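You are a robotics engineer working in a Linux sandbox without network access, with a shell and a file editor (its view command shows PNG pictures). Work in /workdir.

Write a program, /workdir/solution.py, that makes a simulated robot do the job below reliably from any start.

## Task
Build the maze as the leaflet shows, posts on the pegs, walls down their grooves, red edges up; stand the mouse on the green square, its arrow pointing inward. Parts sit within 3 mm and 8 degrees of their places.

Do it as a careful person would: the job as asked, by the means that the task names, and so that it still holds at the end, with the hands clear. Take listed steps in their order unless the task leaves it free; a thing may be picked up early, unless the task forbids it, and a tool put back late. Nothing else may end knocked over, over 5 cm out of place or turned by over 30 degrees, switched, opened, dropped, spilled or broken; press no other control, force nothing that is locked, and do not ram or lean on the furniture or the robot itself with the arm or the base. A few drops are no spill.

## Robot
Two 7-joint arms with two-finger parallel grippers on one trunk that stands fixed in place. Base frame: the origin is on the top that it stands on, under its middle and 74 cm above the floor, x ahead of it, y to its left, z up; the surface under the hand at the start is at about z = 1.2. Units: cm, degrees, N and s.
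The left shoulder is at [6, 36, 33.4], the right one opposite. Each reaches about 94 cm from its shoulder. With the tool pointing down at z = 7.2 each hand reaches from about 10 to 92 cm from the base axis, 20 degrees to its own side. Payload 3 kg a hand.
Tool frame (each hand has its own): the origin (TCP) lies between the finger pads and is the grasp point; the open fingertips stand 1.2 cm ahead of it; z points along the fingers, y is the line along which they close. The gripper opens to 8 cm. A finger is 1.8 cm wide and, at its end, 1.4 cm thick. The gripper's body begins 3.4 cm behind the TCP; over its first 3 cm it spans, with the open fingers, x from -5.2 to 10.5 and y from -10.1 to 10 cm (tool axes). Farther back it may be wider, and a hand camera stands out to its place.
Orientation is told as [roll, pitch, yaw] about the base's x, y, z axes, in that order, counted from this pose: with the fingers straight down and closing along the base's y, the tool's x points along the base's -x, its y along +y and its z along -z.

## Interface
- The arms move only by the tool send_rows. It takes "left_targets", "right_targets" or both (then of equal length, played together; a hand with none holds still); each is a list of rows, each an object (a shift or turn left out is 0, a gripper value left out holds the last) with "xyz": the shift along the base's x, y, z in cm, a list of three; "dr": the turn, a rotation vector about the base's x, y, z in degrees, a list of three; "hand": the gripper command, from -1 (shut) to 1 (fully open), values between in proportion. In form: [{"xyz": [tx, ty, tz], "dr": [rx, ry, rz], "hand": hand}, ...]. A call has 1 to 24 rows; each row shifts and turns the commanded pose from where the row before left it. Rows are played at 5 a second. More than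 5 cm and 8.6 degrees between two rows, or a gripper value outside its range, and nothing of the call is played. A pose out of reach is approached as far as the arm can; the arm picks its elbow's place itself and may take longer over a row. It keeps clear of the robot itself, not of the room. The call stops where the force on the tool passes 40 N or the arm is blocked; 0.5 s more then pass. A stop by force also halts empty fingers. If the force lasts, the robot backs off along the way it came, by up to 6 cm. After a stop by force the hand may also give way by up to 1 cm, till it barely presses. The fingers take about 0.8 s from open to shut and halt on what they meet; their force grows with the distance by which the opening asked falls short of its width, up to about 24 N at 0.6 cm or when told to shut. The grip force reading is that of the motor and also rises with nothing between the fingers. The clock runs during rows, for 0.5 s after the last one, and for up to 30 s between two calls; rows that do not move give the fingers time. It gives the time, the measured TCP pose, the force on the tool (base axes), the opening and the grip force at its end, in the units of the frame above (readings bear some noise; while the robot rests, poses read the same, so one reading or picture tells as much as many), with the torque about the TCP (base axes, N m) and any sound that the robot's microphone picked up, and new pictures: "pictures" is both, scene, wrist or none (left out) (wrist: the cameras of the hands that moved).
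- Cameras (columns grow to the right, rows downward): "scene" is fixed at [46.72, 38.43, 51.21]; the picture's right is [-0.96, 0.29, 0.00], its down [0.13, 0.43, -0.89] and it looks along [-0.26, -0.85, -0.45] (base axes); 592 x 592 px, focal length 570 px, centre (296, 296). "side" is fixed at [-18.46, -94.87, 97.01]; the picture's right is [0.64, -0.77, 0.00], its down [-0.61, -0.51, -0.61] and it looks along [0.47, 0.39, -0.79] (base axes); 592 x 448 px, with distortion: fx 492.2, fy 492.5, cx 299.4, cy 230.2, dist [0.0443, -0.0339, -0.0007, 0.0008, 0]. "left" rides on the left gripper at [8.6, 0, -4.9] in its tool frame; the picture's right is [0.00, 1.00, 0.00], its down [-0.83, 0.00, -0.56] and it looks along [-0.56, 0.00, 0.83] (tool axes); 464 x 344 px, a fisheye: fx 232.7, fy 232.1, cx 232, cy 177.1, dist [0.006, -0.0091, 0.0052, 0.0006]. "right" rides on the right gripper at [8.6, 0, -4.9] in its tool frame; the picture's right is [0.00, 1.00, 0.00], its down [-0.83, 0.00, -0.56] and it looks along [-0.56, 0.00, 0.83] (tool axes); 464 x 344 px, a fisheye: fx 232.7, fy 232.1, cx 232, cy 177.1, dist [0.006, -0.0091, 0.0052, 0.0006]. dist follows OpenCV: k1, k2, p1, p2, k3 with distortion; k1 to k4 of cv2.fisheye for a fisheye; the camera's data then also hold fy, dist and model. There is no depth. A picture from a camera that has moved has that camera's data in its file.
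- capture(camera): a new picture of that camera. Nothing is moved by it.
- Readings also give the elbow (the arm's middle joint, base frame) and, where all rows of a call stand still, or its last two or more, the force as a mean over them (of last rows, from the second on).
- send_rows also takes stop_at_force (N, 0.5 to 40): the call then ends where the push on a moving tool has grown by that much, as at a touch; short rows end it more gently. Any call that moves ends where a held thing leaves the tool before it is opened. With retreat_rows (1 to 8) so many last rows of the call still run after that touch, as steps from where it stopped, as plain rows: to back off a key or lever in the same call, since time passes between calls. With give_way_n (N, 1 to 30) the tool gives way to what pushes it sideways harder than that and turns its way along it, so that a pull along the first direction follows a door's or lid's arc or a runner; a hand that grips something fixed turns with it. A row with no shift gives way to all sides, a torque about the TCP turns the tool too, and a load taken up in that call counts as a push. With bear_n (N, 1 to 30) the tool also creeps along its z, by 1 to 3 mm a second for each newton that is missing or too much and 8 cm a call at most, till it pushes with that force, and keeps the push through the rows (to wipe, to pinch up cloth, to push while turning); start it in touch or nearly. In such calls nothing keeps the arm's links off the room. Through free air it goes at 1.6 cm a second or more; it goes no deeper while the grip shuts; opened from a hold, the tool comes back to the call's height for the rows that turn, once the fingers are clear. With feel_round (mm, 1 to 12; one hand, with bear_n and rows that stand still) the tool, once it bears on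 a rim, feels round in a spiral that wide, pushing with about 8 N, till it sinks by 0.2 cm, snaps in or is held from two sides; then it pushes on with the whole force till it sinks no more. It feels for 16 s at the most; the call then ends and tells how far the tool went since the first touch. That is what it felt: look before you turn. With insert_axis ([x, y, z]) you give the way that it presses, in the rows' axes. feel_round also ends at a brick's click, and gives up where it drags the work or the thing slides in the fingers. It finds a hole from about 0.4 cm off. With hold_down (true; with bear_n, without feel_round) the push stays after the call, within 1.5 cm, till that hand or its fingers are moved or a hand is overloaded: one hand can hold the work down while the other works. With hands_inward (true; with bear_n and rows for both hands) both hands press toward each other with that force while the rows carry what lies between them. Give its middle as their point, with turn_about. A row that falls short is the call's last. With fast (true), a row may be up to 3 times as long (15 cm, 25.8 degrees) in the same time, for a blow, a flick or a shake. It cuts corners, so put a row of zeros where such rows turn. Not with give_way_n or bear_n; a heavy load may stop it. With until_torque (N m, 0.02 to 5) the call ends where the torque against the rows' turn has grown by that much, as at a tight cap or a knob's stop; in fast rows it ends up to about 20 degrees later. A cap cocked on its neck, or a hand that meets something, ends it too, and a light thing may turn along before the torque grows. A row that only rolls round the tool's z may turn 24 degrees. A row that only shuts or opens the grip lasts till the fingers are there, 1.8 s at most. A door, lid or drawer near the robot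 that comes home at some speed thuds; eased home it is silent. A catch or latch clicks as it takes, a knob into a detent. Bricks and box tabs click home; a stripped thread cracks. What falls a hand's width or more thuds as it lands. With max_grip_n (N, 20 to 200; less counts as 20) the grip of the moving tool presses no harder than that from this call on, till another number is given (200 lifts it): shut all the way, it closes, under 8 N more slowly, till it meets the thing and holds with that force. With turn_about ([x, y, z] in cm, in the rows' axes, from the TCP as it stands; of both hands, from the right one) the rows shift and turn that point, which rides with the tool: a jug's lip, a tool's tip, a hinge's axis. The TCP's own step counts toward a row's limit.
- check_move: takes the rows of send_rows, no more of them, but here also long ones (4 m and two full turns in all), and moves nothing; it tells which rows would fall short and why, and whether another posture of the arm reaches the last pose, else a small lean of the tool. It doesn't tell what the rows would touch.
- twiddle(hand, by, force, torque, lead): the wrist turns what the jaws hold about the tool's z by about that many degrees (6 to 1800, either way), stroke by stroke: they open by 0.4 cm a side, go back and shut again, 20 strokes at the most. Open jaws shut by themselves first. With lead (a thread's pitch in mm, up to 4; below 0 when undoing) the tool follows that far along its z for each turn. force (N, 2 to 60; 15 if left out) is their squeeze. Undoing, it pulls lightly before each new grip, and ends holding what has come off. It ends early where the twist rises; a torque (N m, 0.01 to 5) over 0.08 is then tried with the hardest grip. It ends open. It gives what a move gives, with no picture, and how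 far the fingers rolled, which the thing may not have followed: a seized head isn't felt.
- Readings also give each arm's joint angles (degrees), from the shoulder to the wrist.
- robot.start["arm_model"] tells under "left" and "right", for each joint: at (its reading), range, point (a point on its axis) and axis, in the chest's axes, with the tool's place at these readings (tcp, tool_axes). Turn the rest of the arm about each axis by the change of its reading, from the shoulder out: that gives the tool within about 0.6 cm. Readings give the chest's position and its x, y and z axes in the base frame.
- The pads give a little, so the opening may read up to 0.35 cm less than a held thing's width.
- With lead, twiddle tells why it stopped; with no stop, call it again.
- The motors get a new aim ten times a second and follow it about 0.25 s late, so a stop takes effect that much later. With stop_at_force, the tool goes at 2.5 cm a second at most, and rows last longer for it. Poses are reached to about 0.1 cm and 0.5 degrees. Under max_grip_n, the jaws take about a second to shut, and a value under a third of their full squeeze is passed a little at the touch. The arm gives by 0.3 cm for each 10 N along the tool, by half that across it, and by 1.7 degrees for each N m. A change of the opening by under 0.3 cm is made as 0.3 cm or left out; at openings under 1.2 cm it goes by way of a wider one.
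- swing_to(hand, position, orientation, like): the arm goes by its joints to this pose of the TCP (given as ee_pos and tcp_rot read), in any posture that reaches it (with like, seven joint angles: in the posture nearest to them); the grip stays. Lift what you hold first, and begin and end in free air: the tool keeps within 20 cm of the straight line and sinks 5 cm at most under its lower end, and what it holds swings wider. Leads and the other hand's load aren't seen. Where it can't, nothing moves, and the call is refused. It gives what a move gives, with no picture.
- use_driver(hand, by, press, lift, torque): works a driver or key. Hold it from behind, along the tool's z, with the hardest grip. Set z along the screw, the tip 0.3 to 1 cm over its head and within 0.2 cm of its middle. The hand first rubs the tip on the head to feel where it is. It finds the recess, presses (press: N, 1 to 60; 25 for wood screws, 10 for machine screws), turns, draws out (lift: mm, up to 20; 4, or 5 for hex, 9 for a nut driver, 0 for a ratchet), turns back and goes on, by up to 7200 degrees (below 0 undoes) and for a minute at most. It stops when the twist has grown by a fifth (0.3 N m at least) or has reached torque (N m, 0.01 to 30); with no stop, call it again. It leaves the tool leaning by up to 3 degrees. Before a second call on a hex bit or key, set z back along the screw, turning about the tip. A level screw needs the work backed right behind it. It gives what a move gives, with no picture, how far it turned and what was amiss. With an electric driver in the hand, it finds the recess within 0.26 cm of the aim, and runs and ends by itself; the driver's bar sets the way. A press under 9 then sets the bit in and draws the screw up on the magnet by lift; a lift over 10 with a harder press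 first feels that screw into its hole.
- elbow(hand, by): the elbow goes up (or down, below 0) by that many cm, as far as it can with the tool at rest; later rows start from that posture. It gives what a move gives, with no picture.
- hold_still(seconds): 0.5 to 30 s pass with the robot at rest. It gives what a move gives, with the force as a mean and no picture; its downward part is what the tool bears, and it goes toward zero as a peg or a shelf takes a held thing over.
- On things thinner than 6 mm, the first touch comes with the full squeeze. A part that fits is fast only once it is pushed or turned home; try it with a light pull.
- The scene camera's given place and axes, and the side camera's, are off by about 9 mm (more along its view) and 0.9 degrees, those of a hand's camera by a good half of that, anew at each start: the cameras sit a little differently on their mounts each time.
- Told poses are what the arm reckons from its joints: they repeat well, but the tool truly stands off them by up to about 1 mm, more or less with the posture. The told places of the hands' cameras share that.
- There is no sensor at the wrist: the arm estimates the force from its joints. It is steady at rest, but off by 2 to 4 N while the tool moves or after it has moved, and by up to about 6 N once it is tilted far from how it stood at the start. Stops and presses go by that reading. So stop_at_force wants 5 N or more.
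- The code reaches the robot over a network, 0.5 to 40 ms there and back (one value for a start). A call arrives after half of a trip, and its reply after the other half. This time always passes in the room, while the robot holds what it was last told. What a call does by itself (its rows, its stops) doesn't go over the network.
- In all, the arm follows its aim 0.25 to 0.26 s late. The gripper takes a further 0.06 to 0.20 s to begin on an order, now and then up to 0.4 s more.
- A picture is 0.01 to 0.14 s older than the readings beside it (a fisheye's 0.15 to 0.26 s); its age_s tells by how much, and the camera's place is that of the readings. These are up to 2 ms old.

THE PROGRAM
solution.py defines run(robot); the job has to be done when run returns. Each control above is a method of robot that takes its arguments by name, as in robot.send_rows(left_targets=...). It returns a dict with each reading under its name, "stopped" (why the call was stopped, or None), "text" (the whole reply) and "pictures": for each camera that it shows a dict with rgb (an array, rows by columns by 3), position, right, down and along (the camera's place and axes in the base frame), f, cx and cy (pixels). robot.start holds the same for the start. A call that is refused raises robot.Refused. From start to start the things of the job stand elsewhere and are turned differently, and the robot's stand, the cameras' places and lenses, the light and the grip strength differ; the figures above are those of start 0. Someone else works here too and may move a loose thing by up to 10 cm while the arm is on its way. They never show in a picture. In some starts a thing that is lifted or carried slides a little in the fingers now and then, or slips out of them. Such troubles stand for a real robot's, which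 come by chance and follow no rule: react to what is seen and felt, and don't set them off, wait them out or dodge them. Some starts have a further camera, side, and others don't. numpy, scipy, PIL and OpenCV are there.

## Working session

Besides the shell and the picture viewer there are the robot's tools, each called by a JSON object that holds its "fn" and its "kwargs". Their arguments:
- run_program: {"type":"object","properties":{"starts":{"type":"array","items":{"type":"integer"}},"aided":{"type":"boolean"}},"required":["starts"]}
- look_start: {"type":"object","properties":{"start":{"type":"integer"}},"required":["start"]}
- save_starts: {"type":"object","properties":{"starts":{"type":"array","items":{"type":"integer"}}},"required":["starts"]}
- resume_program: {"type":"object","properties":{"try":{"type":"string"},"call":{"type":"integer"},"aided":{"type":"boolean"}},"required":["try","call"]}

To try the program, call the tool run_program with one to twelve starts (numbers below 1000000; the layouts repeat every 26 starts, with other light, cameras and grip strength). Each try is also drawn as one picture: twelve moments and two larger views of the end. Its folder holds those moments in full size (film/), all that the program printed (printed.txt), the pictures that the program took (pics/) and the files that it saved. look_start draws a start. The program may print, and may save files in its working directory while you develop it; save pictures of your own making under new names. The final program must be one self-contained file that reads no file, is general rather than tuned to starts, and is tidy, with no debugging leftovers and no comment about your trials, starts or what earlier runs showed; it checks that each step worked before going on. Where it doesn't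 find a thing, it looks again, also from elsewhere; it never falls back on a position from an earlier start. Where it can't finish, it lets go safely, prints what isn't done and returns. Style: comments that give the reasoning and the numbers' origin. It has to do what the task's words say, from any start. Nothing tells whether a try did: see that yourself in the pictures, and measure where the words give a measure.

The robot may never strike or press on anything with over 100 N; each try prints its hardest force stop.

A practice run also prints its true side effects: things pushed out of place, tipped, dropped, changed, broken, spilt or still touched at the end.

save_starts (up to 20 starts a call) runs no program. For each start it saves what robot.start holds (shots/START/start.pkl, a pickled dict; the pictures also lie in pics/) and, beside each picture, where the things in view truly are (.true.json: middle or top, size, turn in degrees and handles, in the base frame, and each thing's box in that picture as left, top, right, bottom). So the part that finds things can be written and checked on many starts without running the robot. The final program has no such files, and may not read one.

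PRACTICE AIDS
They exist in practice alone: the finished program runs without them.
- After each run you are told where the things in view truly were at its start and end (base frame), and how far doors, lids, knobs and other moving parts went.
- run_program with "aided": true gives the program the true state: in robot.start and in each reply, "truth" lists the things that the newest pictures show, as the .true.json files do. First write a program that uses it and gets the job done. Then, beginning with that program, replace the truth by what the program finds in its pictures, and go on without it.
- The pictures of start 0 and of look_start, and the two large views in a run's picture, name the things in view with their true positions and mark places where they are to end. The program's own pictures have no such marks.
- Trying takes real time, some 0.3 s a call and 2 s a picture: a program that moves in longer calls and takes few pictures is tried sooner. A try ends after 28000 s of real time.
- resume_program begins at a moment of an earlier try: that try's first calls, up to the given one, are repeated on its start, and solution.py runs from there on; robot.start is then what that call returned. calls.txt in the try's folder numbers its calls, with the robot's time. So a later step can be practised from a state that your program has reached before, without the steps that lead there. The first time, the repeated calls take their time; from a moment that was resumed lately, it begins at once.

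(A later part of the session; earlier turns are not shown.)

{"fn": "run_program", "kwargs": {"starts": [153,134,139,142,143,145,150,155,130,131,133,137]}}

```text
start 153: the program ran to its end; ended at 729 s after 527 calls; force stops 0; side effects: none; picture: runs/035_start153/film.png
truly, at the start (base frame, cm): maze post middle [10.3, -4.7, 1.8], turned -125.0 degrees; maze post middle [31.8, 43.3, 1.8], turned 18.0 degrees; maze post middle [27.0, -29.3, 1.8], turned -157.0 degrees; maze post middle [53.4, 42.0, 1.8], turned 166.0 degrees; maze post middle [27.2, -24.5, 1.8], turned 49.0 degrees; maze post middle [58.1, 35.1, 1.8], turned 71.0 degrees; maze wall middle [25.9, 26.2, 1.8], turned -1.0 degrees; maze wall middle [27.3, -39.7, 1.8], turned -178.0 degrees; maze wall middle [11.5, 3.4, 1.8], turned -120.0 degrees; maze wall middle [58.0, -34.4, 1.8], turned -125.0 degrees; maze wall middle [41.9, 33.2, 1.8], turned 148.0 degrees; maze wall middle [42.3, -35.2, 1.8], turned -63.0 degrees; maze wall middle [8.4, 21.0, 1.8], turned 33.0 degrees; maze wall middle [49.9, -26.7, 1.8], turned 4.0 degrees; maze wall middle [29.1, 37.2, 1.8], turned -135.0 degrees; robot mouse middle [11.4, -18.6, 1.1], turned -60.0 degrees
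truly, at the end (base frame, cm): maze post middle [41.2, 1.4, 3.0], turned 90.0 degrees; maze post middle [41.2, -8.2, 3.0], turned 90.0 degrees; maze post middle [41.2, 11.0, 3.0], turned -90.0 degrees; maze post middle [31.6, -8.2, 3.0], turned -180.0 degrees; maze post middle [31.6, 1.4, 3.0], turned -90.0 degrees; maze post middle [31.6, 11.0, 3.0], turned 90.0 degrees; maze wall middle [31.6, -13.0, 3.0], turned -90.0 degrees; maze wall middle [36.4, 11.0, 3.0], turned -180.0 degrees; maze wall middle [22.0, 6.3, 3.0], turned -90.0 degrees; maze wall middle [26.8, 11.0, 3.0], turned 180.0 degrees; maze wall middle [41.2, -3.5, 3.0], turned 90.0 degrees; maze wall middle [46.1, -8.2, 3.0], turned 0.0 degrees; maze wall middle [22.0, -3.4, 3.0], turned 90.0 degrees; maze wall middle [36.4, 1.4, 3.0], turned 0.0 degrees; maze wall middle [21.9, -13.1, 3.0], turned 90.0 degrees; robot mouse middle [26.8, 15.9, 2.2], turned -90.0 degrees

start 134: the program ran to its end; ended at 667 s after 529 calls; force stops 0; side effects: none; picture: runs/035_start134/film.png
truly, at the start (base frame, cm): maze post middle [26.9, -58.7, 1.8], turned -43.0 degrees; maze post middle [24.6, 12.3, 1.8], turned 84.0 degrees; maze post middle [36.4, -62.6, 1.8], turned 163.0 degrees; maze post middle [15.6, 24.4, 1.8], turned 121.0 degrees; maze post middle [29.5, -54.2, 1.8], turned -23.0 degrees; maze post middle [21.1, 23.0, 1.8], turned -140.0 degrees; maze wall middle [16.7, -11.8, 1.8], turned -177.0 degrees; maze wall middle [41.0, -45.6, 1.8], turned -167.0 degrees; maze wall middle [38.2, 9.9, 1.8], turned -151.0 degrees; maze wall middle [43.4, -55.6, 1.8], turned -121.0 degrees; maze wall middle [34.5, 22.1, 1.8], turned -142.0 degrees; maze wall middle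 [26.6, -50.5, 1.8], turned -173.0 degrees; maze wall middle [47.1, 18.4, 1.8], turned -87.0 degrees; maze wall middle [48.8, -66.2, 1.8], turned -170.0 degrees; maze wall middle [14.7, 1.8, 1.8], turned -85.0 degrees; robot mouse middle [57.9, -44.4, 1.1], turned 101.0 degrees
truly, at the end (base frame, cm): maze post middle [31.6, -9.0, 3.0], turned 90.0 degrees; maze post middle [31.6, -28.2, 3.0], turned 5.0 degrees; maze post middle [41.2, -28.2, 3.0], turned -180.0 degrees; maze post middle [41.2, -9.0, 3.0], turned 90.0 degrees; maze post middle [41.2, -18.6, 3.0], turned 0.0 degrees; maze post middle [31.6, -18.6, 3.0], turned -90.0 degrees; maze wall middle [31.7, -33.0, 3.0], turned -91.0 degrees; maze wall middle [36.4, -9.0, 3.0], turned -180.0 degrees; maze wall middle [46.0, -28.2, 3.0], turned 0.0 degrees; maze wall middle [26.9, -9.0, 3.0], turned -180.0 degrees; maze wall middle [41.2, -23.3, 3.0], turned -90.0 degrees; maze wall middle [22.0, -33.0, 3.0], turned -90.0 degrees; maze wall middle [36.4, -18.6, 3.0], turned -180.0 degrees; maze wall middle [22.1, -23.3, 3.0], turned -90.0 degrees; maze wall middle [22.0, -13.8, 3.0], turned -90.0 degrees; robot mouse middle [26.8, -4.1, 2.2], turned -90.0 degrees

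start 139: the program ran to its end; ended at 707 s after 522 calls; force stops 0; side effects: none; picture: runs/035_start139/film.png
truly, at the start (base frame, cm): maze post middle [32.3, -38.1, 1.8], turned 38.0 degrees; maze post middle [32.5, 30.9, 1.8], turned 31.0 degrees; maze post middle [34.9, -32.3, 1.8], turned -77.0 degrees; maze post middle [34.2, 42.7, 1.8], turned -129.0 degrees; maze post middle [29.9, -27.4, 1.8], turned 157.0 degrees; maze post middle [14.9, 20.7, 1.8], turned -174.0 degrees; maze wall middle [39.9, 49.3, 1.8], turned -54.0 degrees; maze wall middle [37.7, -26.8, 1.8], turned -172.0 degrees; maze wall middle [21.1, 41.5, 1.8], turned 172.0 degrees; maze wall middle [32.1, -21.6, 1.8], turned 167.0 degrees; maze wall middle [40.1, 36.5, 1.8], turned -166.0 degrees; maze wall middle [50.8, -39.7, 1.8], turned 82.0 degrees; maze wall middle [64.4, 28.3, 1.8], turned 69.0 degrees; maze wall middle [36.6, -43.6, 1.8], turned -95.0 degrees; maze wall middle [32.1, 26.0, 1.8], turned 172.0 degrees; robot mouse middle [12.3, -18.3, 1.1], turned 88.0 degrees
truly, at the end (base frame, cm): maze post middle [41.2, -8.2, 3.0], turned -90.0 degrees; maze post middle [31.6, 11.0, 3.0], turned -90.0 degrees; maze post middle [31.6, 1.4, 3.0], turned -90.0 degrees; maze post middle [41.2, 1.4, 3.0], turned 179.0 degrees; maze post middle [41.2, 11.0, 3.0], turned -94.0 degrees; maze post middle [31.6, -8.2, 3.0], turned -89.0 degrees; maze wall middle [41.2, -3.5, 3.0], turned 90.0 degrees; maze wall middle [36.4, 1.4, 3.0], turned -180.0 degrees; maze wall middle [22.0, 6.2, 3.0], turned 90.0 degrees; maze wall middle [22.0, -13.1, 3.0], turned 90.0 degrees; maze wall middle [46.1, -8.2, 3.0], turned -180.0 degrees; maze wall middle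 [26.8, 11.1, 3.0], turned 0.0 degrees; maze wall middle [22.0, -3.5, 3.0], turned 90.0 degrees; maze wall middle [36.4, 11.1, 3.0], turned 0.0 degrees; maze wall middle [31.7, -13.0, 3.0], turned -90.0 degrees; robot mouse middle [26.8, 15.9, 2.3], turned -90.0 degrees

start 142: the program ran to its end; ended at 654 s after 491 calls; force stops 0; side effects: none; picture: runs/035_start142/film.png
truly, at the start (base frame, cm): maze post middle [22.5, -52.2, 1.8], turned -88.0 degrees; maze post middle [16.6, -6.0, 1.8], turned 12.0 degrees; maze post middle [41.7, -61.9, 1.8], turned 117.0 degrees; maze post middle [34.7, 2.8, 1.8], turned -9.0 degrees; maze post middle [43.8, -55.6, 1.8], turned -111.0 degrees; maze post middle [24.8, 8.6, 1.8], turned 149.0 degrees; maze wall middle [9.1, 11.9, 1.8], turned -130.0 degrees; maze wall middle [58.5, -54.1, 1.8], turned 31.0 degrees; maze wall middle [12.7, 1.2, 1.8], turned 130.0 degrees; maze wall middle [15.7, -54.0, 1.8], turned -15.0 degrees; maze wall middle [27.1, -0.1, 1.8], turned -105.0 degrees; maze wall middle [14.9, -63.0, 1.8], turned 63.0 degrees; maze wall middle [53.0, 2.6, 1.8], turned 20.0 degrees; maze wall middle [51.8, -66.9, 1.8], turned 21.0 degrees; maze wall middle [48.5, -2.6, 1.8], turned -175.0 degrees; robot mouse middle [28.9, -68.9, 1.1], turned -5.0 degrees
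truly, at the end (base frame, cm): maze post middle [41.2, -19.0, 3.0], turned -3.0 degrees; maze post middle [41.2, -28.6, 3.0], turned -1.0 degrees; maze post middle [31.6, -19.0, 3.0], turned -180.0 degrees; maze post middle [31.6, -28.6, 3.0], turned -90.0 degrees; maze post middle [41.2, -38.2, 3.0], turned -179.0 degrees; maze post middle [31.6, -38.2, 3.0], turned 90.0 degrees; maze wall middle [26.8, -19.0, 3.0], turned -180.0 degrees; maze wall middle [36.4, -18.9, 3.0], turned -180.0 degrees; maze wall middle [22.0, -23.8, 3.0], turned -90.0 degrees; maze wall middle [22.0, -42.9, 3.0], turned -89.0 degrees; maze wall middle [46.0, -38.2, 3.0], turned -180.0 degrees; maze wall middle [31.6, -43.0, 3.0], turned 90.0 degrees; maze wall middle [22.0, -33.3, 3.0], turned -90.0 degrees; maze wall middle [36.4, -28.6, 3.0], turned 0.0 degrees; maze wall middle [41.2, -33.4, 3.0], turned 90.0 degrees; robot mouse middle [26.8, -14.2, 2.3], turned -90.0 degrees

start 143: the program ran to its end; ended at 821 s after 578 calls; force stops 0; side effects: none; picture: runs/035_start143/film.png
truly, at the start (base frame, cm): maze post middle [56.8, -46.6, 1.8], turned -58.0 degrees; maze post middle [8.8, 7.2, 1.8], turned 137.0 degrees; maze post middle [37.4, -42.2, 1.8], turned 49.0 degrees; maze post middle [38.2, 6.9, 1.8], turned -7.0 degrees; maze post middle [47.9, -45.4, 1.8], turned -101.0 degrees; maze post middle [21.2, 7.4, 1.8], turned -118.0 degrees; maze wall middle [47.0, 12.5, 1.8], turned 40.0 degrees; maze wall middle [28.4, -56.3, 1.8], turned 140.0 degrees; maze wall middle [10.6, 14.1, 1.8], turned 164.0 degrees; maze wall middle [12.7, -65.0, 1.8], turned -171.0 degrees; maze wall middle [41.4, 24.3, 1.8], turned -53.0 degrees; maze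 wall middle [9.0, -50.5, 1.8], turned 162.0 degrees; maze wall middle [33.9, 15.5, 1.8], turned -88.0 degrees; maze wall middle [50.6, -56.7, 1.8], turned 136.0 degrees; maze wall middle [26.3, 11.9, 1.8], turned 79.0 degrees; robot mouse middle [36.5, -66.1, 1.1], turned 175.0 degrees
truly, at the end (base frame, cm): maze post middle [41.2, -9.0, 3.0], turned -180.0 degrees; maze post middle [41.2, -18.6, 3.0], turned 92.0 degrees; maze post middle [31.6, -9.0, 3.0], turned 90.0 degrees; maze post middle [31.6, -28.2, 3.0], turned -90.0 degrees; maze post middle [41.2, -28.2, 3.0], turned 0.0 degrees; maze post middle [31.6, -18.6, 3.0], turned 180.0 degrees; maze wall middle [41.3, -23.4, 3.0], turned -90.0 degrees; maze wall middle [36.5, -9.0, 3.0], turned 180.0 degrees; maze wall middle [22.0, -33.0, 3.0], turned -90.0 degrees; maze wall middle [22.1, -23.3, 3.0], turned -90.0 degrees; maze wall middle [36.5, -18.6, 3.0], turned 180.0 degrees; maze wall middle [22.0, -13.7, 3.0], turned -90.0 degrees; maze wall middle [46.1, -28.2, 3.0], turned -180.0 degrees; maze wall middle [26.9, -9.0, 3.0], turned 0.0 degrees; maze wall middle [31.7, -32.9, 3.0], turned -90.0 degrees; robot mouse middle [26.9, -4.2, 2.3], turned -90.0 degrees

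start 145: the program ran to its end; ended at 755 s after 563 calls; force stops 0; side effects: none; picture: runs/035_start145/film.png
truly, at the start (base frame, cm): maze post middle [27.2, -52.5, 1.8], turned 139.0 degrees; maze post middle [58.0, 0.4, 1.8], turned -37.0 degrees; maze post middle [21.1, -57.2, 1.8], turned 23.0 degrees; maze post middle [39.9, 11.9, 1.8], turned -61.0 degrees; maze post middle [36.3, -52.0, 1.8], turned 134.0 degrees; maze post middle [28.8, 16.2, 1.8], turned 97.0 degrees; maze wall middle [8.8, -11.7, 1.8], turned -39.0 degrees; maze wall middle [58.0, -57.3, 1.8], turned 85.0 degrees; maze wall middle [23.4, 3.6, 1.8], turned 106.0 degrees; maze wall middle [50.2, -70.1, 1.8], turned -149.0 degrees; maze wall middle [44.6, 1.2, 1.8], turned -81.0 degrees; maze wall middle [11.4, -62.9, 1.8], turned 117.0 degrees; maze wall middle [59.3, 8.7, 1.8], turned 155.0 degrees; maze wall middle [30.7, -58.5, 1.8], turned -2.0 degrees; maze wall middle [31.5, 2.8, 1.8], turned -4.0 degrees; robot mouse middle [21.2, -79.2, 1.1], turned 93.0 degrees
truly, at the end (base frame, cm): maze post middle [41.2, -19.0, 3.0], turned 180.0 degrees; maze post middle [41.2, -38.2, 3.0], turned 90.0 degrees; maze post middle [41.2, -28.6, 3.0], turned 94.0 degrees; maze post middle [31.6, -38.2, 3.0], turned -90.0 degrees; maze post middle [31.6, -19.0, 3.0], turned -180.0 degrees; maze post middle [31.6, -28.6, 3.0], turned -1.0 degrees; maze wall middle [22.0, -23.7, 3.0], turned 90.0 degrees; maze wall middle [22.0, -33.4, 3.0], turned -90.0 degrees; maze wall middle [26.8, -19.0, 3.0], turned 0.0 degrees; maze wall middle [41.3, -33.4, 3.0], turned 90.0 degrees; maze wall middle [46.1, -38.2, 3.0], turned 180.0 degrees; maze wall middle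 [22.1, -42.9, 3.0], turned 90.0 degrees; maze wall middle [36.4, -28.6, 3.0], turned 180.0 degrees; maze wall middle [36.4, -19.0, 3.0], turned -180.0 degrees; maze wall middle [31.7, -43.0, 3.0], turned -90.0 degrees; robot mouse middle [26.8, -14.2, 2.3], turned -90.0 degrees

start 150: the program ran to its end; ended at 627 s after 493 calls; force stops 0; side effects: none; picture: runs/035_start150/film.png
truly, at the start (base frame, cm): maze post middle [28.9, -66.3, 1.8], turned -17.0 degrees; maze post middle [30.2, -1.9, 1.8], turned -53.0 degrees; maze post middle [24.1, -67.1, 1.8], turned -70.0 degrees; maze post middle [25.6, 10.6, 1.8], turned -65.0 degrees; maze post middle [31.3, -79.6, 1.8], turned -106.0 degrees; maze post middle [16.4, -13.2, 1.8], turned -172.0 degrees; maze wall middle [35.3, -7.8, 1.8], turned -85.0 degrees; maze wall middle [17.3, -61.5, 1.8], turned 104.0 degrees; maze wall middle [38.5, -5.9, 1.8], turned -88.0 degrees; maze wall middle [40.0, -84.0, 1.8], turned 94.0 degrees; maze wall middle [9.2, -19.6, 1.8], turned -97.0 degrees; maze wall middle [56.0, -66.7, 1.8], turned -107.0 degrees; maze wall middle [45.7, -4.3, 1.8], turned 37.0 degrees; maze wall middle [37.4, -64.5, 1.8], turned 148.0 degrees; maze wall middle [55.4, -8.8, 1.8], turned -102.0 degrees; robot mouse middle [12.4, -74.3, 1.1], turned -77.0 degrees
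truly, at the end (base frame, cm): maze post middle [41.2, -38.6, 3.0], turned 93.0 degrees; maze post middle [31.6, -29.0, 3.0], turned -90.0 degrees; maze post middle [31.6, -48.2, 3.0], turned 1.0 degrees; maze post middle [41.2, -29.0, 3.0], turned 0.0 degrees; maze post middle [31.6, -38.6, 3.0], turned -93.0 degrees; maze post middle [41.2, -48.2, 3.0], turned 90.0 degrees; maze wall middle [36.5, -29.0, 3.0], turned 180.0 degrees; maze wall middle [22.0, -33.8, 3.0], turned -90.0 degrees; maze wall middle [31.6, -52.9, 3.0], turned 91.0 degrees; maze wall middle [36.4, -38.7, 3.0], turned 180.0 degrees; maze wall middle [22.0, -53.0, 3.0], turned 90.0 degrees; maze wall middle [22.0, -43.3, 3.0], turned -90.0 degrees; maze wall middle [41.3, -43.4, 3.0], turned -90.0 degrees; maze wall middle [46.0, -48.1, 3.0], turned 0.0 degrees; maze wall middle [26.8, -29.0, 3.0], turned 180.0 degrees; robot mouse middle [27.0, -24.2, 2.3], turned -89.0 degrees

start 155: the program ran to its end; ended at 644 s after 508 calls; force stops 0; side effects: none; picture: runs/035_start155/film.png
truly, at the start (base frame, cm): maze post middle [35.3, -43.4, 1.8], turned -152.0 degrees; maze post middle [21.4, 6.4, 1.8], turned 20.0 degrees; maze post middle [26.9, -46.4, 1.8], turned 114.0 degrees; maze post middle [17.6, 20.4, 1.8], turned 102.0 degrees; maze post middle [25.4, -58.0, 1.8], turned 175.0 degrees; maze post middle [31.1, 25.2, 1.8], turned 137.0 degrees; maze wall middle [38.3, 14.1, 1.8], turned 10.0 degrees; maze wall middle [42.0, -44.9, 1.8], turned 91.0 degrees; maze wall middle [29.1, 15.7, 1.8], turned 89.0 degrees; maze wall middle [49.9, -48.9, 1.8], turned 5.0 degrees; maze wall middle [38.2, 24.5, 1.8], turned 58.0 degrees; maze wall middle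 [20.2, -42.9, 1.8], turned -160.0 degrees; maze wall middle [53.9, 13.3, 1.8], turned -107.0 degrees; maze wall middle [18.3, -25.9, 1.8], turned 115.0 degrees; maze wall middle [7.3, 13.2, 1.8], turned -124.0 degrees; robot mouse middle [34.4, -55.2, 1.1], turned 0.0 degrees
truly, at the end (base frame, cm): maze post middle [31.6, -9.0, 3.0], turned -86.0 degrees; maze post middle [41.2, -28.2, 3.0], turned 89.0 degrees; maze post middle [41.2, -9.0, 3.0], turned 180.0 degrees; maze post middle [31.6, -18.6, 3.0], turned 178.0 degrees; maze post middle [41.2, -18.6, 3.0], turned -177.0 degrees; maze post middle [31.6, -28.2, 3.0], turned 178.0 degrees; maze wall middle [46.1, -28.1, 3.0], turned -180.0 degrees; maze wall middle [36.5, -8.9, 3.0], turned 0.0 degrees; maze wall middle [31.6, -33.0, 3.0], turned 91.0 degrees; maze wall middle [26.8, -9.0, 3.0], turned 0.0 degrees; maze wall middle [36.4, -18.6, 3.0], turned 0.0 degrees; maze wall middle [22.0, -13.8, 3.0], turned -90.0 degrees; maze wall middle [41.3, -23.4, 3.0], turned -90.0 degrees; maze wall middle [22.1, -33.0, 3.0], turned 90.0 degrees; maze wall middle [22.1, -23.4, 3.0], turned -90.0 degrees; robot mouse middle [26.8, -4.1, 2.3], turned -90.0 degrees

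start 130: the program ran to its end; ended at 735 s after 500 calls; force stops 0; side effects: none; picture: runs/035_start130/film.png
truly, at the start (base frame, cm): maze post middle [51.6, -80.0, 1.8], turned -19.0 degrees; maze post middle [30.4, -25.6, 1.8], turned -57.0 degrees; maze post middle [20.8, -73.6, 1.8], turned 103.0 degrees; maze post middle [54.2, -19.0, 1.8], turned 35.0 degrees; maze post middle [46.2, -94.4, 1.8], turned 18.0 degrees; maze post middle [50.4, -22.0, 1.8], turned 39.0 degrees; maze wall middle [6.1, -19.0, 1.8], turned 135.0 degrees; maze wall middle [48.0, -73.2, 1.8], turned 56.0 degrees; maze wall middle [17.7, -8.3, 1.8], turned -4.0 degrees; maze wall middle [13.3, -65.3, 1.8], turned 90.0 degrees; maze wall middle [17.5, -24.5, 1.8], turned 141.0 degrees; maze wall middle [18.6, -88.2, 1.8], turned -62.0 degrees; maze wall middle [30.4, -7.7, 1.8], turned -13.0 degrees; maze wall middle [31.6, -79.3, 1.8], turned -105.0 degrees; maze wall middle [34.8, -14.9, 1.8], turned 140.0 degrees; robot mouse middle [7.3, -73.3, 1.1], turned -149.0 degrees
truly, at the end (base frame, cm): maze post middle [31.6, -48.6, 3.0], turned 90.0 degrees; maze post middle [41.2, -58.2, 3.0], turned 86.0 degrees; maze post middle [41.2, -48.6, 3.0], turned 0.0 degrees; maze post middle [31.6, -58.2, 3.0], turned 90.0 degrees; maze post middle [31.6, -39.0, 3.0], turned -4.0 degrees; maze post middle [41.2, -39.0, 3.0], turned -90.0 degrees; maze wall middle [22.1, -53.4, 3.0], turned -90.0 degrees; maze wall middle [36.5, -48.5, 3.0], turned -180.0 degrees; maze wall middle [22.0, -43.8, 3.0], turned -90.0 degrees; maze wall middle [31.6, -63.0, 3.0], turned 90.0 degrees; maze wall middle [22.1, -63.0, 3.0], turned -90.0 degrees; maze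 wall middle [41.3, -53.4, 3.0], turned -90.0 degrees; maze wall middle [26.8, -39.0, 3.0], turned 0.0 degrees; maze wall middle [46.1, -58.3, 3.0], turned 0.0 degrees; maze wall middle [36.5, -39.1, 3.0], turned -180.0 degrees; robot mouse middle [26.8, -34.2, 2.3], turned -90.0 degrees

start 131: the program ran to its end; ended at 747 s after 554 calls; force stops 0; side effects: none; picture: runs/035_start131/film.png
truly, at the start (base frame, cm): maze post middle [44.6, -68.8, 1.8], turned 136.0 degrees; maze post middle [27.7, 9.8, 1.8], turned 32.0 degrees; maze post middle [62.3, -66.6, 1.8], turned 107.0 degrees; maze post middle [31.4, 5.4, 1.8], turned 47.0 degrees; maze post middle [19.4, -80.8, 1.8], turned -136.0 degrees; maze post middle [26.7, -13.9, 1.8], turned -78.0 degrees; maze wall middle [35.0, -14.5, 1.8], turned -41.0 degrees; maze wall middle [11.0, -57.7, 1.8], turned -72.0 degrees; maze wall middle [47.1, -11.3, 1.8], turned 12.0 degrees; maze wall middle [29.9, -74.5, 1.8], turned 121.0 degrees; maze wall middle [51.4, -5.0, 1.8], turned -11.0 degrees; maze wall middle [14.3, -80.9, 1.8], turned 78.0 degrees; maze wall middle [26.0, -7.1, 1.8], turned 63.0 degrees; maze wall middle [40.4, -73.6, 1.8], turned 86.0 degrees; maze wall middle [40.6, 1.4, 1.8], turned -150.0 degrees; robot mouse middle [40.1, -87.8, 1.1], turned -97.0 degrees
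truly, at the end (base frame, cm): maze post middle [31.6, -38.6, 3.0], turned 179.0 degrees; maze post middle [31.6, -48.2, 3.0], turned 89.0 degrees; maze post middle [41.2, -29.0, 3.0], turned -4.0 degrees; maze post middle [31.6, -29.0, 3.0], turned 0.0 degrees; maze post middle [41.2, -48.2, 3.0], turned -180.0 degrees; maze post middle [41.2, -38.6, 3.0], turned -90.0 degrees; maze wall middle [21.9, -43.4, 3.0], turned 90.0 degrees; maze wall middle [22.0, -53.0, 3.0], turned -90.0 degrees; maze wall middle [26.8, -29.1, 3.0], turned -180.0 degrees; maze wall middle [31.6, -53.0, 3.0], turned 90.0 degrees; maze wall middle [36.4, -38.6, 3.0], turned 0.0 degrees; maze wall middle [36.4, -29.0, 3.0], turned -180.0 degrees; maze wall middle [22.0, -33.8, 3.0], turned 90.0 degrees; maze wall middle [46.0, -48.2, 3.0], turned 180.0 degrees; maze wall middle [41.3, -43.3, 3.0], turned -90.0 degrees; robot mouse middle [27.0, -24.2, 2.3], turned -90.0 degrees

start 133: the program ran to its end; ended at 674 s after 522 calls; force stops 0; side effects: none; picture: runs/035_start133/film.png
truly, at the start (base frame, cm): maze post middle [41.2, -63.4, 1.8], turned -50.0 degrees; maze post middle [24.4, -12.2, 1.8], turned -148.0 degrees; maze post middle [39.3, -68.0, 1.8], turned 151.0 degrees; maze post middle [15.4, -2.8, 1.8], turned 150.0 degrees; maze post middle [18.8, -60.3, 1.8], turned -123.0 degrees; maze post middle [35.0, 5.9, 1.8], turned -99.0 degrees; maze wall middle [64.6, -8.7, 1.8], turned 9.0 degrees; maze wall middle [39.0, -77.2, 1.8], turned -3.0 degrees; maze wall middle [49.6, 2.2, 1.8], turned 49.0 degrees; maze wall middle [13.1, -73.1, 1.8], turned 48.0 degrees; maze wall middle [57.9, -17.7, 1.8], turned 27.0 degrees; maze wall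 middle [53.0, -72.4, 1.8], turned -102.0 degrees; maze wall middle [17.2, -20.8, 1.8], turned -122.0 degrees; maze wall middle [32.3, -86.3, 1.8], turned 27.0 degrees; maze wall middle [25.3, 0.9, 1.8], turned 28.0 degrees; robot mouse middle [21.3, -66.8, 1.1], turned -81.0 degrees
truly, at the end (base frame, cm): maze post middle [31.6, -48.2, 3.0], turned 1.0 degrees; maze post middle [41.2, -38.6, 3.0], turned -180.0 degrees; maze post middle [31.6, -29.0, 3.0], turned -180.0 degrees; maze post middle [41.2, -29.0, 3.0], turned 0.0 degrees; maze post middle [41.2, -48.2, 3.0], turned 0.0 degrees; maze post middle [31.6, -38.6, 3.0], turned 180.0 degrees; maze wall middle [41.2, -43.4, 3.0], turned -90.0 degrees; maze wall middle [46.0, -48.2, 3.0], turned 0.0 degrees; maze wall middle [36.4, -38.6, 3.0], turned 0.0 degrees; maze wall middle [36.5, -29.0, 3.0], turned 180.0 degrees; maze wall middle [22.0, -53.0, 3.0], turned -90.0 degrees; maze wall middle [26.8, -29.0, 3.0], turned 0.0 degrees; maze wall middle [22.0, -43.4, 3.0], turned 90.0 degrees; maze wall middle [22.0, -33.8, 3.0], turned 90.0 degrees; maze wall middle [31.6, -53.0, 3.0], turned -90.0 degrees; robot mouse middle [26.8, -24.1, 2.3], turned -90.0 degrees

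start 137: the program ran to its end; ended at 736 s after 549 calls; force stops 0; side effects: none; picture: runs/035_start137/film.png
truly, at the start (base frame, cm): maze post middle [15.4, -74.5, 1.8], turned 95.0 degrees; maze post middle [9.5, -19.2, 1.8], turned 163.0 degrees; maze post middle [15.9, -50.4, 1.8], turned -67.0 degrees; maze post middle [11.7, -6.3, 1.8], turned 96.0 degrees; maze post middle [53.1, -64.6, 1.8], turned 69.0 degrees; maze post middle [56.3, 6.4, 1.8], turned 13.0 degrees; maze wall middle [31.4, 1.7, 1.8], turned -2.0 degrees; maze wall middle [16.1, -67.8, 1.8], turned -70.0 degrees; maze wall middle [14.6, 15.8, 1.8], turned 136.0 degrees; maze wall middle [22.0, -62.2, 1.8], turned -77.0 degrees; maze wall middle [51.4, 0.7, 1.8], turned -98.0 degrees; maze wall middle [40.2, -74.3, 1.8], turned 61.0 degrees; maze wall middle [44.2, 7.6, 1.8], turned 69.0 degrees; maze wall middle [32.7, -53.0, 1.8], turned -28.0 degrees; maze wall middle [39.8, -2.1, 1.8], turned -13.0 degrees; robot mouse middle [53.3, -57.5, 1.1], turned -120.0 degrees
truly, at the end (base frame, cm): maze post middle [31.6, -19.0, 3.0], turned 180.0 degrees; maze post middle [41.2, -28.6, 3.0], turned 93.0 degrees; maze post middle [41.2, -19.0, 3.0], turned 0.0 degrees; maze post middle [41.2, -38.2, 3.0], turned 91.0 degrees; maze post middle [31.6, -28.6, 3.0], turned 90.0 degrees; maze post middle [31.6, -38.2, 3.0], turned 0.0 degrees; maze wall middle [31.7, -43.0, 3.0], turned -90.0 degrees; maze wall middle [22.0, -33.3, 3.0], turned 90.0 degrees; maze wall middle [36.4, -19.0, 3.0], turned 0.0 degrees; maze wall middle [22.0, -23.8, 3.0], turned 90.0 degrees; maze wall middle [41.2, -33.4, 3.0], turned 90.0 degrees; maze wall middle [46.1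, -38.2, 3.0], turned 0.0 degrees; maze wall middle [36.4, -28.6, 3.0], turned 0.0 degrees; maze wall middle [22.0, -43.0, 3.0], turned -90.0 degrees; maze wall middle [26.8, -19.0, 3.0], turned 0.0 degrees; robot mouse middle [26.8, -14.3, 2.3], turned -90.0 degrees
```

```bash
cd /workdir; for d in runs/035*; do echo "== $d $(grep -c PLAN $d/log.txt) plans"; grep -E "FAULT|LOSS|PUT AWAY|# gone|NO PLAN|# fallen|SLID|Traceback|DRAG|PUSH|result \('mouse" $d/log.txt | cut -c1-150; done; python dev/ins.py runs/035* | cut -c1-200
```

```text
== runs/035_start130 17 plans
  # PUT AWAY right wall
  # result ('mouse', (0.5, 0.5)) [-0.01 -0.04 -0.    0.01 -0.    0.35] 0.82 True
== runs/035_start131 19 plans
  # held [ 0.18  0.13 -0.94  0.09  0.23 -0.01] 0.31 0.89 SLID
  # LOSS a post slipped out of the fingers [ 19.6 -80.9   6.4  -0.1  -0.3 -46.3]
  # fallen post [ 21.52 -84.55   0.9 ] [-0.02  1.    0.03] area 5.3 shares [0.62, 0.58, 0.42, 0.45]
  # PUT AWAY right post
  # PUT AWAY right post
  # PUT AWAY left post
  # result ('mouse', (0.5, 0.5)) [ 0.2  -0.   -0.   -0.01  0.    0.2 ] 0.95 True
  # result ('mouse', (0.5, 0.5)) [ 0.16  0.   -0.   -0.   -0.    0.37] 1.0 False
== runs/035_start133 18 plans
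  # PUT AWAY right wall
  # held [-0.    0.25 -0.29  3.83  0.06  0.04] 0.58 0.84 SLID
  # result ('mouse', (0.5, 0.5)) [-0.01 -0.27 -0.    0.01  0.    0.16] 0.79 True
  # result ('mouse', (0.5, 0.5)) [-0.03 -0.2   0.   -0.   -0.    0.58] 1.0 False
  # result ('mouse', (0.5, 0.5)) [-0.04 -0.21  0.   -0.   -0.    0.52] 1.0 False
  # result ('mouse', (0.5, 0.5)) [ 0.04  0.04 -0.    0.01  0.    0.31] 0.82 True
== runs/035_start134 18 plans
  # PUT AWAY right post
  # PUT AWAY right mouse
  # result ('mouse', (0.5, 0.5)) [-0.01  0.09  0.    0.01  0.    0.33] 0.82 True
== runs/035_start137 18 plans
  # PUT AWAY right wall
  # result ('mouse', (0.5, 0.5)) [ 0.21 -0.08 -0.    0.    0.   -0.2 ] 0.85 True
  # result ('mouse', (0.5, 0.5)) [ 0.2  -0.09 -0.    0.   -0.   -0.39] 1.0 False
  # result ('mouse', (0.5, 0.5)) [ 0.2  -0.07 -0.    0.   -0.   -0.36] 0.97 False
  # result ('mouse', (0.5, 0.5)) [-0.   -0.03 -0.   -0.01 -0.    0.34] 0.82 True
== runs/035_start139 18 plans
  # gone post [ 51.3 -36.4   1.8]
  # FAULT a post is no longer where it was
  # PUT AWAY left wall
  # result ('mouse', (0.5, 0.5)) [-0.04  0.01 -0.    0.01  0.    0.06] 0.85 True
== runs/035_start142 17 plans
  # PUT AWAY right wall
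  # result ('mouse', (0.5, 0.5)) [-0.02 -0.01  0.    0.01  0.    0.47] 0.9 True
== runs/035_start143 20 plans
  # PUT AWAY right post
  # PLAN ('post', (1, 2)) right post [ 56.9 -46.7   1.8] ('DRAG', array([-0.2, -8. ,  0. ]), array([  56.8,  -47.6,    5.4,   59.5,  -22.4, -164.4])) 
  # gone post [ 56.9 -46.7   1.8]
  # fallen post [ 57.67 -48.08   0.8 ] [-0. -1. -0.] area 6.3 shares [0.39, 0.4, 0.61, 0.65]
  # PUT AWAY right post
  # PUT AWAY right post
  # PUT AWAY left post
  # result ('mouse', (0.5, 0.5)) [ 0.06 -0.07 -0.    0.01  0.   -0.03] 0.82 True
== runs/035_start145 18 plans
  # PUT AWAY right wall
  # NO PLAN []
  # result ('mouse', (0.5, 0.5)) [-0.01 -0.    0.    0.01  0.    0.18] 0.82 True
== runs/035_start150 16 plans
  # result ('mouse', (0.5, 0.5)) [ 0.18 -0.04 -0.    0.01  0.    0.98] 0.82 True
== runs/035_start153 19 plans
  # PUT AWAY left post
  # PUT AWAY right wall
  # held [ 2.7  -0.15  0.22 -0.04 -0.46  0.05] 0.36 0.56 SLID
  # FAULT the right arm was blocked on its way down
  # PUT AWAY right wall
  # held [-0.23 -0.03 -2.1  -0.01  9.18  0.01] 0.38 0.67 SLID
  # FAULT the wall has been moved
  # result ('mouse', (0.5, 0.5)) [ 0.01  0.09 -0.   -0.01 -0.    0.18] 0.82 True
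== runs/035_start155 17 plans
  # held [-0.1   0.16 -0.11 -0.01  3.22 -0.08] 0.61 0.9 SLID
  # result ('mouse', (0.5, 0.5)) [ 0.36  0.04 -0.    0.01  0.    0.1 ] 0.85 True
  # result ('mouse', (0.5, 0.5)) [ 0.32  0.03  0.    0.01 -0.   -0.67] 1.0 False
  # result ('mouse', (0.5, 0.5)) [ 0.37  0.06 -0.    0.01 -0.   -0.49] 1.0 False
  # result ('mouse', (0.5, 0.5)) [-0.04  0.03  0.    0.01 -0.    0.1 ] 0.85 True
start130 wall ('3.0', '24') short 0.8 eng(3.16,-0.11) eng(1.01,0.01) seat 1.006
start131 post ('0.0', '24') short 0.0 SLID(0.18,-0.94,0.23) eng(1.78,0.05) seat -0.152
start131 wall ('3.9', '60') short 2.0 eng(3.05,-0.22) eng(2.33,-0.21) seat 2.341
start133 wall ('3.9', '60') short 2.0 eng(3.04,-0.12) eng(2.33,-0.09) seat 2.341
start134 wall ('3.9', '60') short 2.0 eng(3.1,0.2) eng(2.41,0.2) seat 2.393
start134 wall ('3.0', '36') short 1.4 eng(3.03,-0.15) eng(1.69,-0.14) seat 1.697
start137 wall ('3.9', '60') short 2.0 eng(3.14,0.02) eng(2.26,-0.07) seat 2.269
start142 wall ('3.9', '60') short 2.0 eng(3.1,0.11) eng(2.31,0.06) seat 2.302
start143 wall ('3.9', '60') short 2.0 eng(3.11,-0.01) eng(2.37,0.06) seat 2.364
start145 wall ('3.9', '60') short 2.0 eng(3.1,-0.38) eng(2.24,-0.39) seat 2.265
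start150 wall ('3.9', '60') short 2.0 eng(3.45,-0.19) eng(3.38,0.03) eng(3.22,0.05) eng(2.27,0.02) seat 2.273
start150 wall ('-1.8', '-10') short 0.0 eng(3.69,-0.03) eng(3.19,-0.3) seat 0.102
start155 wall ('3.6', '48') short 2.0 eng(3.06,-0.13) SLID(-0.1,-0.11,3.22) eng(2.24,3.08) eng(3.2,0.25) eng(2.35,0.17) seat 2.335
Counter({('wall', 'plain'): 96, ('post', 'plain'): 71, ('wall', 'other'): 12, ('post', 'other'): 1})
```

```bash
cd /workdir && for s in 155 133 137 131 150; do echo == $s; n=$(grep -n "PLAN ('mouse'" runs/035_start$s/log.txt | head -1 | cut -d: -f1); sed -n "$n,\$p" runs/035_start$s/log.txt | grep -v "swing\|# view\|#   seen\|sight board" | cut -c1-150 | sed 's/ j\[[^]]*\]*//' | awk '{print} /result/{exit}'; done
```

```text
== 155
  # PLAN ('mouse', (0.5, 0.5)) right mouse [ 34.4 -55.1   1.1] ([-1.5, 0.0, 2.1], [-1.0, 0.0, 0.0], 0, 0, 0) 0.8 direct short 0.0
    585.9 r rows [22.03, -13.8, 9.54] [-0.3, 11.7, 90.0] F[-0.8, -2.1, -0.3] w6.73 g0.1 
  # again [ 0.    0.    0.    0.   -0.    0.06] 1.0
    594.8 r rows [34.45, -55.38, 5.36] [-0.2, 0.4, 179.4] F[-1.8, -0.9, 0.2] w6.73 g0.0 
    596.7 r rows [34.42, -55.38, 2.04] [0.3, -0.1, 179.8] F[-2.8, 0.5, 0.4] w6.73 g0.0 
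    598.0 r rows [34.43, -55.36, 2.08] [0.3, -0.1, 179.9] F[-1.9, -0.3, 0.4] w2.22 g43.9 
    599.5 r rows [34.46, -55.33, 8.51] [-0.1, -0.2, 179.4] F[-1.6, -1.6, 1.0] w2.22 g43.9 
  # held [-0.1  -0.15  0.05  0.11  0.1  -0.  ] 0.79 0.8 
    605.9 r rows [25.33, -4.06, 3.89] [-0.3, 0.1, 89.7] F[-1.2, -1.1, -0.7] w2.22 g44.4 
    606.6 r rows [25.3, -4.12, 3.58] [0.2, 0.1, 89.7] F[-0.5, -0.1, 0.2] w2.22 g44.4 
    607.4 r rows [25.3, -4.15, 3.67] [-0.3, 0.1, 90.2] F[0.1, -1.0, 0.7] w2.22 g43.8 
    608.1 r rows [25.4, -3.97, 3.66] [0.2, 0.1, 89.7] F[0.3, -0.5, 0.8] w2.22 g43.9 
    609.8 r rows [25.42, -4.05, 3.29] [0.3, 0.1, 89.7] F[0.4, 0.0, 1.8] w2.22 g44.4 STOP stopped in row 4 (right hand)
  # seated [ 0.091  0.035 -0.039]
    610.7 r rows [25.42, -4.05, 3.29] [0.3, 0.1, 89.7] F[0.1, 0.3, 0.1] w2.92 g0.0 
    612.1 r rows [25.4, -4.03, 8.74] [0.1, 0.6, 89.8] F[-2.3, -1.5, -0.2] w2.92 g0.1 
  # result ('mouse', (0.5, 0.5)) [ 0.36  0.04 -0.    0.01  0.    0.1 ] 0.85 True
== 133
  # PLAN ('mouse', (0.5, 0.5)) right mouse [ 21.4 -66.8   1.1] ([-1.5, 0.0, 2.2], [-1.0, 0.0, 0.0], -10, 0, 0) 2.58 direct short 0.0
    576.7 r rows [21.99, -53.09, 9.56] [0.0, 23.8, -90.0] F[-0.1, -0.6, 0.3] w6.73 g0.0 
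  # again [-0.09  0.13  0.    0.   -0.    0.02] 0.82
    584.7 r rows [21.28, -66.73, 5.5] [0.1, -10.4, 99.3] F[1.1, -0.5, 0.7] w6.73 g0.0 
    586.6 r rows [21.26, -66.72, 2.2] [-0.1, -9.9, 99.9] F[0.9, -1.0, -0.1] w6.73 g0.1 
    588.0 r rows [21.26, -66.72, 2.18] [0.0, -10.0, 99.9] F[0.3, -1.6, -0.4] w2.22 g42.9 
    589.5 r rows [21.22, -66.67, 8.76] [0.0, -9.9, 99.4] F[0.7, -1.6, 0.4] w2.22 g42.8 
  # held [-0.    0.25 -0.29  3.83  0.06  0.04] 0.58 0.84 SLID
    608.2 r rows [25.31, -24.23, 5.44] [-0.1, -6.0, 90.2] F[0.0, -1.8, 0.7] w2.2 g42.9 
  # held [-0.01  0.19 -0.07  0.1   0.02  0.03] 0.46 0.54 
    610.3 r rows [25.26, -24.38, 4.36] [-0.1, -5.9, 89.8] F[0.9, -0.1, 0.4] w2.2 g42.9 
    611.0 r rows [25.27, -24.39, 4.11] [-0.1, -5.9, 89.8] F[0.3, -0.4, -0.2] w2.2 g42.9 
    612.4 r rows [25.29, -24.47, 3.73] [0.0, -6.1, 89.8] F[-0.4, -0.5, 4.0] w2.2 g43.1 
  # seated [ 0.021 -0.038 -0.104]
    613.3 r rows [25.31, -24.47, 3.63] [0.0, -6.1, 90.3] F[0.6, -1.4, 0.8] w2.9 g0.1 
    614.6 r rows [25.26, -24.39, 9.12] [-0.1, -6.2, 90.3] F[-1.2, -1.6, -0.2] w2.9 g0.0 
  # result ('mouse', (0.5, 0.5)) [-0.01 -0.27 -0.    0.01  0.    0.16] 0.79 True
== 137
  # PLAN ('mouse', (0.5, 0.5)) right mouse [ 53.5 -57.4   1.1] ([-1.5, 0.0, 2.3], [-1.0, 0.0, 0.0], 12, 0, 0) 1.76 direct short 0.0
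    656.1 r rows [22.08, -23.81, 9.42] [0.1, 12.0, 89.8] F[2.2, -0.5, -0.1] w6.75 g0.0 
  # again [ 0.    0.03  0.    0.   -0.    0.98] 0.9
    672.3 r rows [53.4, -57.38, 5.51] [0.1, 12.3, 60.0] F[0.4, 1.2, 0.3] w6.75 g0.1 
    674.3 r rows [53.28, -57.37, 2.29] [0.1, 11.8, 60.0] F[-0.1, -0.6, 2.9] w6.75 g0.0 
    675.4 r rows [53.27, -57.37, 2.28] [0.0, 11.8, 59.9] F[0.0, -0.7, 3.0] w2.22 g38.0 
    676.9 r rows [53.39, -57.34, 8.81] [0.0, 12.2, 60.0] F[0.2, -0.6, 1.5] w2.22 g37.8 
  # held [ 0.05  0.03 -0.04  0.01 -0.14  0.03] 0.73 0.73 
    685.8 r rows [25.25, -14.14, 4.03] [0.2, 12.0, 90.3] F[0.4, 0.1, 0.7] w2.2 g38.0 
    686.5 r rows [25.37, -14.06, 3.84] [-0.2, 12.3, 90.2] F[0.1, 0.6, -0.1] w2.2 g38.1 
    687.2 r rows [25.36, -14.16, 3.85] [0.3, 12.0, 89.8] F[-0.4, 1.8, -0.2] w2.2 g37.8 
    688.0 r rows [25.27, -14.13, 3.83] [0.3, 12.0, 89.8] F[-1.5, 2.0, 0.1] w2.2 g37.7 
    689.5 r rows [25.32, -14.04, 3.51] [0.2, 12.0, 89.8] F[-0.5, 0.9, 0.4] w2.2 g38.3 STOP stopped in row 4 (right h
  # seated [-0.005  0.066 -0.023]
    690.4 r rows [25.29, -14.14, 3.5] [0.2, 12.0, 89.8] F[-0.4, 0.9, -1.0] w2.91 g0.1 
    691.8 r rows [25.23, -14.15, 8.98] [0.1, 11.8, 89.8] F[-0.3, -2.1, 1.5] w2.91 g0.0 
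  # result ('mouse', (0.5, 0.5)) [ 0.21 -0.08 -0.    0.    0.   -0.2 ] 0.85 True
== 131
  # PLAN ('mouse', (0.5, 0.5)) right mouse [ 40.2 -88.    1.1] ([-1.5, 0.0, 2.2], [1.0, -0.0, 0.0], -10, 0, 0) 2.49 direct short 0.0
    705.0 r rows [21.97, -54.79, 9.54] [0.0, 24.0, -89.8] F[2.0, 1.5, 1.7] w6.71 g0.0 
  # again [-0.   -0.    0.   -0.   -0.   -0.13] 0.97
    709.2 r rows [40.21, -87.92, 5.45] [0.0, -9.9, -97.8] F[1.2, -0.8, 2.2] w6.71 g0.1 
    711.1 r rows [40.33, -87.91, 2.2] [0.0, -9.9, -98.3] F[1.1, -0.9, 1.8] w6.71 g0.0 
    712.4 r rows [40.32, -87.91, 2.24] [0.1, -9.9, -98.3] F[0.4, -0.6, 2.7] w2.22 g43.2 
    713.9 r rows [40.25, -87.95, 8.72] [-0.2, -10.1, -98.2] F[1.6, -1.2, -0.1] w2.22 g42.9 
  # held [ 0.21 -0.23  0.02 -0.16 -0.2  -0.18] 0.77 0.8 
    724.3 r rows [25.36, -24.04, 3.85] [-0.1, -9.8, -90.0] F[1.7, 0.1, 1.6] w2.22 g43.4 
    725.0 r rows [25.26, -23.93, 3.74] [-0.1, -9.8, -90.0] F[1.8, 0.6, 1.2] w2.22 g42.7 
    725.8 r rows [25.36, -23.92, 3.64] [-0.6, -9.8, -89.9] F[1.7, 0.2, 2.7] w2.22 g42.3 
    726.6 r rows [25.32, -23.95, 3.69] [-0.1, -9.8, -89.5] F[2.2, 0.2, 0.5] w2.22 g43.4 
    728.0 r rows [25.35, -23.98, 3.42] [-0.1, -9.8, -89.4] F[3.5, 0.0, 0.7] w2.22 g43.2 STOP stopped in row 4 (right 
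  # seated [ 0.029 -0.013  0.038]
    728.9 r rows [25.35, -23.98, 3.42] [-0.1, -9.8, -89.4] F[3.5, 0.0, 0.6] w2.92 g0.0 
    730.2 r rows [25.27, -24.0, 8.94] [0.0, -9.8, -89.4] F[1.0, 1.4, 1.3] w2.92 g0.1 
  # result ('mouse', (0.5, 0.5)) [ 0.2  -0.   -0.   -0.01  0.    0.2 ] 0.95 True
== 150
  # PLAN ('mouse', (0.5, 0.5)) right mouse [ 12.4 -74.5   1.1] ([-1.5, 0.0, 2.2], [-1.0, 0.0, 0.0], -10, 0, 0) 2.58 direct short 0.0
    585.5 r rows [22.0, -54.67, 9.53] [0.1, -9.9, 89.9] F[-1.1, 0.4, 0.5] w6.64 g0.1 
  # again [ 0.   0.  -0.   0.  -0.   0.1] 0.9
    590.5 r rows [12.4, -74.44, 5.44] [-0.1, -10.1, 102.3] F[-0.7, 0.2, 0.3] w6.64 g0.1 
    592.4 r rows [12.29, -74.38, 2.31] [0.2, -9.8, 102.2] F[0.1, 0.2, 2.4] w6.64 g0.0 
    593.5 r rows [12.28, -74.38, 2.29] [0.2, -9.8, 102.2] F[0.0, 0.1, 2.5] w2.22 g27.1 
    595.0 r rows [12.33, -74.3, 8.68] [-0.1, -10.0, 102.4] F[0.2, -0.7, 1.7] w2.22 g26.6 
  # held [-0.07 -0.12  0.    0.19  0.07  0.  ] 0.9 0.9 
    615.6 r rows [25.18, -24.1, 4.02] [0.1, -9.7, 90.0] F[0.2, -0.1, 2.8] w2.22 g26.5 
    616.3 r rows [25.26, -24.14, 3.8] [0.1, -9.6, 89.4] F[0.3, 0.4, 2.2] w2.22 g27.3 
    617.0 r rows [25.24, -24.13, 3.79] [0.1, -9.6, 90.0] F[0.1, 0.2, 2.4] w2.22 g27.4 
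    618.5 r rows [25.26, -24.12, 3.49] [0.1, -9.7, 89.9] F[1.1, 0.1, 2.9] w2.22 g26.6 STOP stopped in row 4 (right ha
  # seated [ 0.03   0.008 -0.022]
    619.9 r rows [25.26, -24.12, 3.49] [0.1, -9.7, 89.9] F[1.4, 0.6, 2.1] w2.93 g0.0 
    621.4 r rows [25.22, -24.13, 8.99] [0.1, -9.7, 89.9] F[0.2, -0.1, 2.5] w2.93 g0.0 
  # result ('mouse', (0.5, 0.5)) [ 0.18 -0.04 -0.    0.01  0.    0.98] 0.82 True
```

```bash
cd /workdir && cat dev/x12.py; cat dev/x13.py | head -30; tail -5 runs/035_start155/calls.txt | cut -c1-200; grep -n "PLAN ('mouse'" runs/035_start155/log.txt
```

```text
_DROPS=[0,0]; _insert=Fitter.insert
def _dropping(self, way, slot):
    if _DROPS[0] >= _DROPS[1]:
        return _insert(self, way, slot)
    _DROPS[0]+=1; arm=way.arm
    dice=np.random.default_rng(int(abs(self.room.board[1,3])*1000)+_DROPS[0])
    for _ in range(200):
        p=apply(self.room.board,(dice.uniform(-14,6),dice.uniform(-10,32),dice.uniform(11,15)))
        t=pose(place=p)@turn('z',dice.uniform(-180,180))@turn('y',dice.uniform(0,70))@turn('x',dice.uniform(-35,35))@DOWN
        cost,postures=self.space(arm).descent([t],arm.shape(),1.0)
        if cost<2.5: break
    self.go(arm,postures)
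    held,arm.held=arm.held,None
    note('DEV DROP',held.kind,arm.tool[:3,3].round(1))
    arm.play_rows([{'hand':1.0}]*3)
    raise Slipped(held.kind,arm.tool@held.frame)
Fitter.insert=_dropping
def _build(self):
    self.clear_hands()
    arm = self.locate_board()
    self.room.built = [s for step in LEAFLET[:4] for s in step]
    self.calibrate(arm)
    self.locate_leaflet(arm)
    self.hints.append(self.room.board[:3,3]+(0,25,0))
    self.search()
    slot=LEAFLET[4][0]
    for k in range(8):
        note('ROUND',k)
        self.fill(slot)
        if k<7:
            self.room.built.remove(slot)
            part=Loose('mouse',self.room.board@seat(slot)@turn('z',0)); part.presses=5
            part.frame=self.room.board@seat(slot)
            self.room.loose.append(part)
            _DROPS[1]+=1
Builder.build = _build

_COND=[('drag',0,0,20),('drag',20,3.6,0),('drag',40,3.6,20),('drag',40,2,20),('drag',40,0,0),('drag',60,3.6,0),('drag',40,-3.6,0),('drag',20,3.6,-20),
       ('drag',0,3.6,45),('drag',40,3.6,-45),('push',20,2.6,0),('push',40,2.6,15),('drag',40,3.6,-20),('drag',40,2,-20),('drag',40,0,10),('drag',40,-2,0),('drag',20,2,20),('drag',60,3.6,20),('push',0,2.6,0),('drag',40,0,-10)]
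def _build(self):
    arm = self.locate_board()
    self.calibrate(arm)
    self.locate_leaflet(arm)
    self.search()
    room=self.room
    k0={-49:0,-39:7,-19:14}.get(round(room.board[1,3]-0.4),0)
    done=0
    for k in range(k0,k0+7):
        mode,tilt,off,ang=_COND[k%len(_COND)]
        best=Move()
        for part in [p for p in room.loose if p.kind=='wall' and p.standing]:
            around=Boxes(room.things([part])+room.blockers())
            for flip in (0,180):
                fr=part.frame@turn('z',flip)
                slide=apply(turn('z',yaw_of(fr)+ang),8*X)
                pts=apply(fr,CLOUD['wall'][::5])
                if min(around.distance(pts+s*slide).min() for s in (0,0.5,1,1.2))<1.5 or not room.on_table(part.middle+slide): continue
                point=apply(fr,(off,0,HEIGHT)) if mode=='drag' else apply(fr,(-4.25-2.1,0,off))
                for a in self.arms:
                    for side in (90,-90):
                        short=(1.2*np.sin(np.radians(tilt))-0.9*np.cos(np.radians(tilt)))*(tilt>0)
                        tool=shift(short,0,tip_depth(tilt))@turn('y',tilt)@DOWN
                        if side==-90 and tilt: continue
                        ways=[Way(self.space(a,[part]),flat(*(point+s*slide)[:2],yaw_of(fr)+side,point[2]),tool,0) for s in (0,0.5,1)]
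                        c=max(w.cost for w in ways)+self.handicap(a)
                        if c<best.cost: best=Move(c,part,ways[0],stroke=slide,beside=mode=='push'); best.fr=fr
500 637.7 s send_rows
501 638.7 s hold_still
502 638.8 s capture
503 641.4 s swing_to
504 643.9 s swing_to
615:  # PLAN ('mouse', (0.5, 0.5)) right mouse [ 34.4 -55.1   1.1] ([-1.5, 0.0, 2.1], [-1.0, 0.0, 0.0], 0, 0, 0) 0.8 direct short 0.0
650:  # PLAN ('mouse', (0.5, 0.5)) right mouse [27.3 -4.1  2.2] ([-1.5, 0.0, 2.1], [-1.0, 0.0, 0.0], 0, 0, 0) 0.29 direct short 0.0
```

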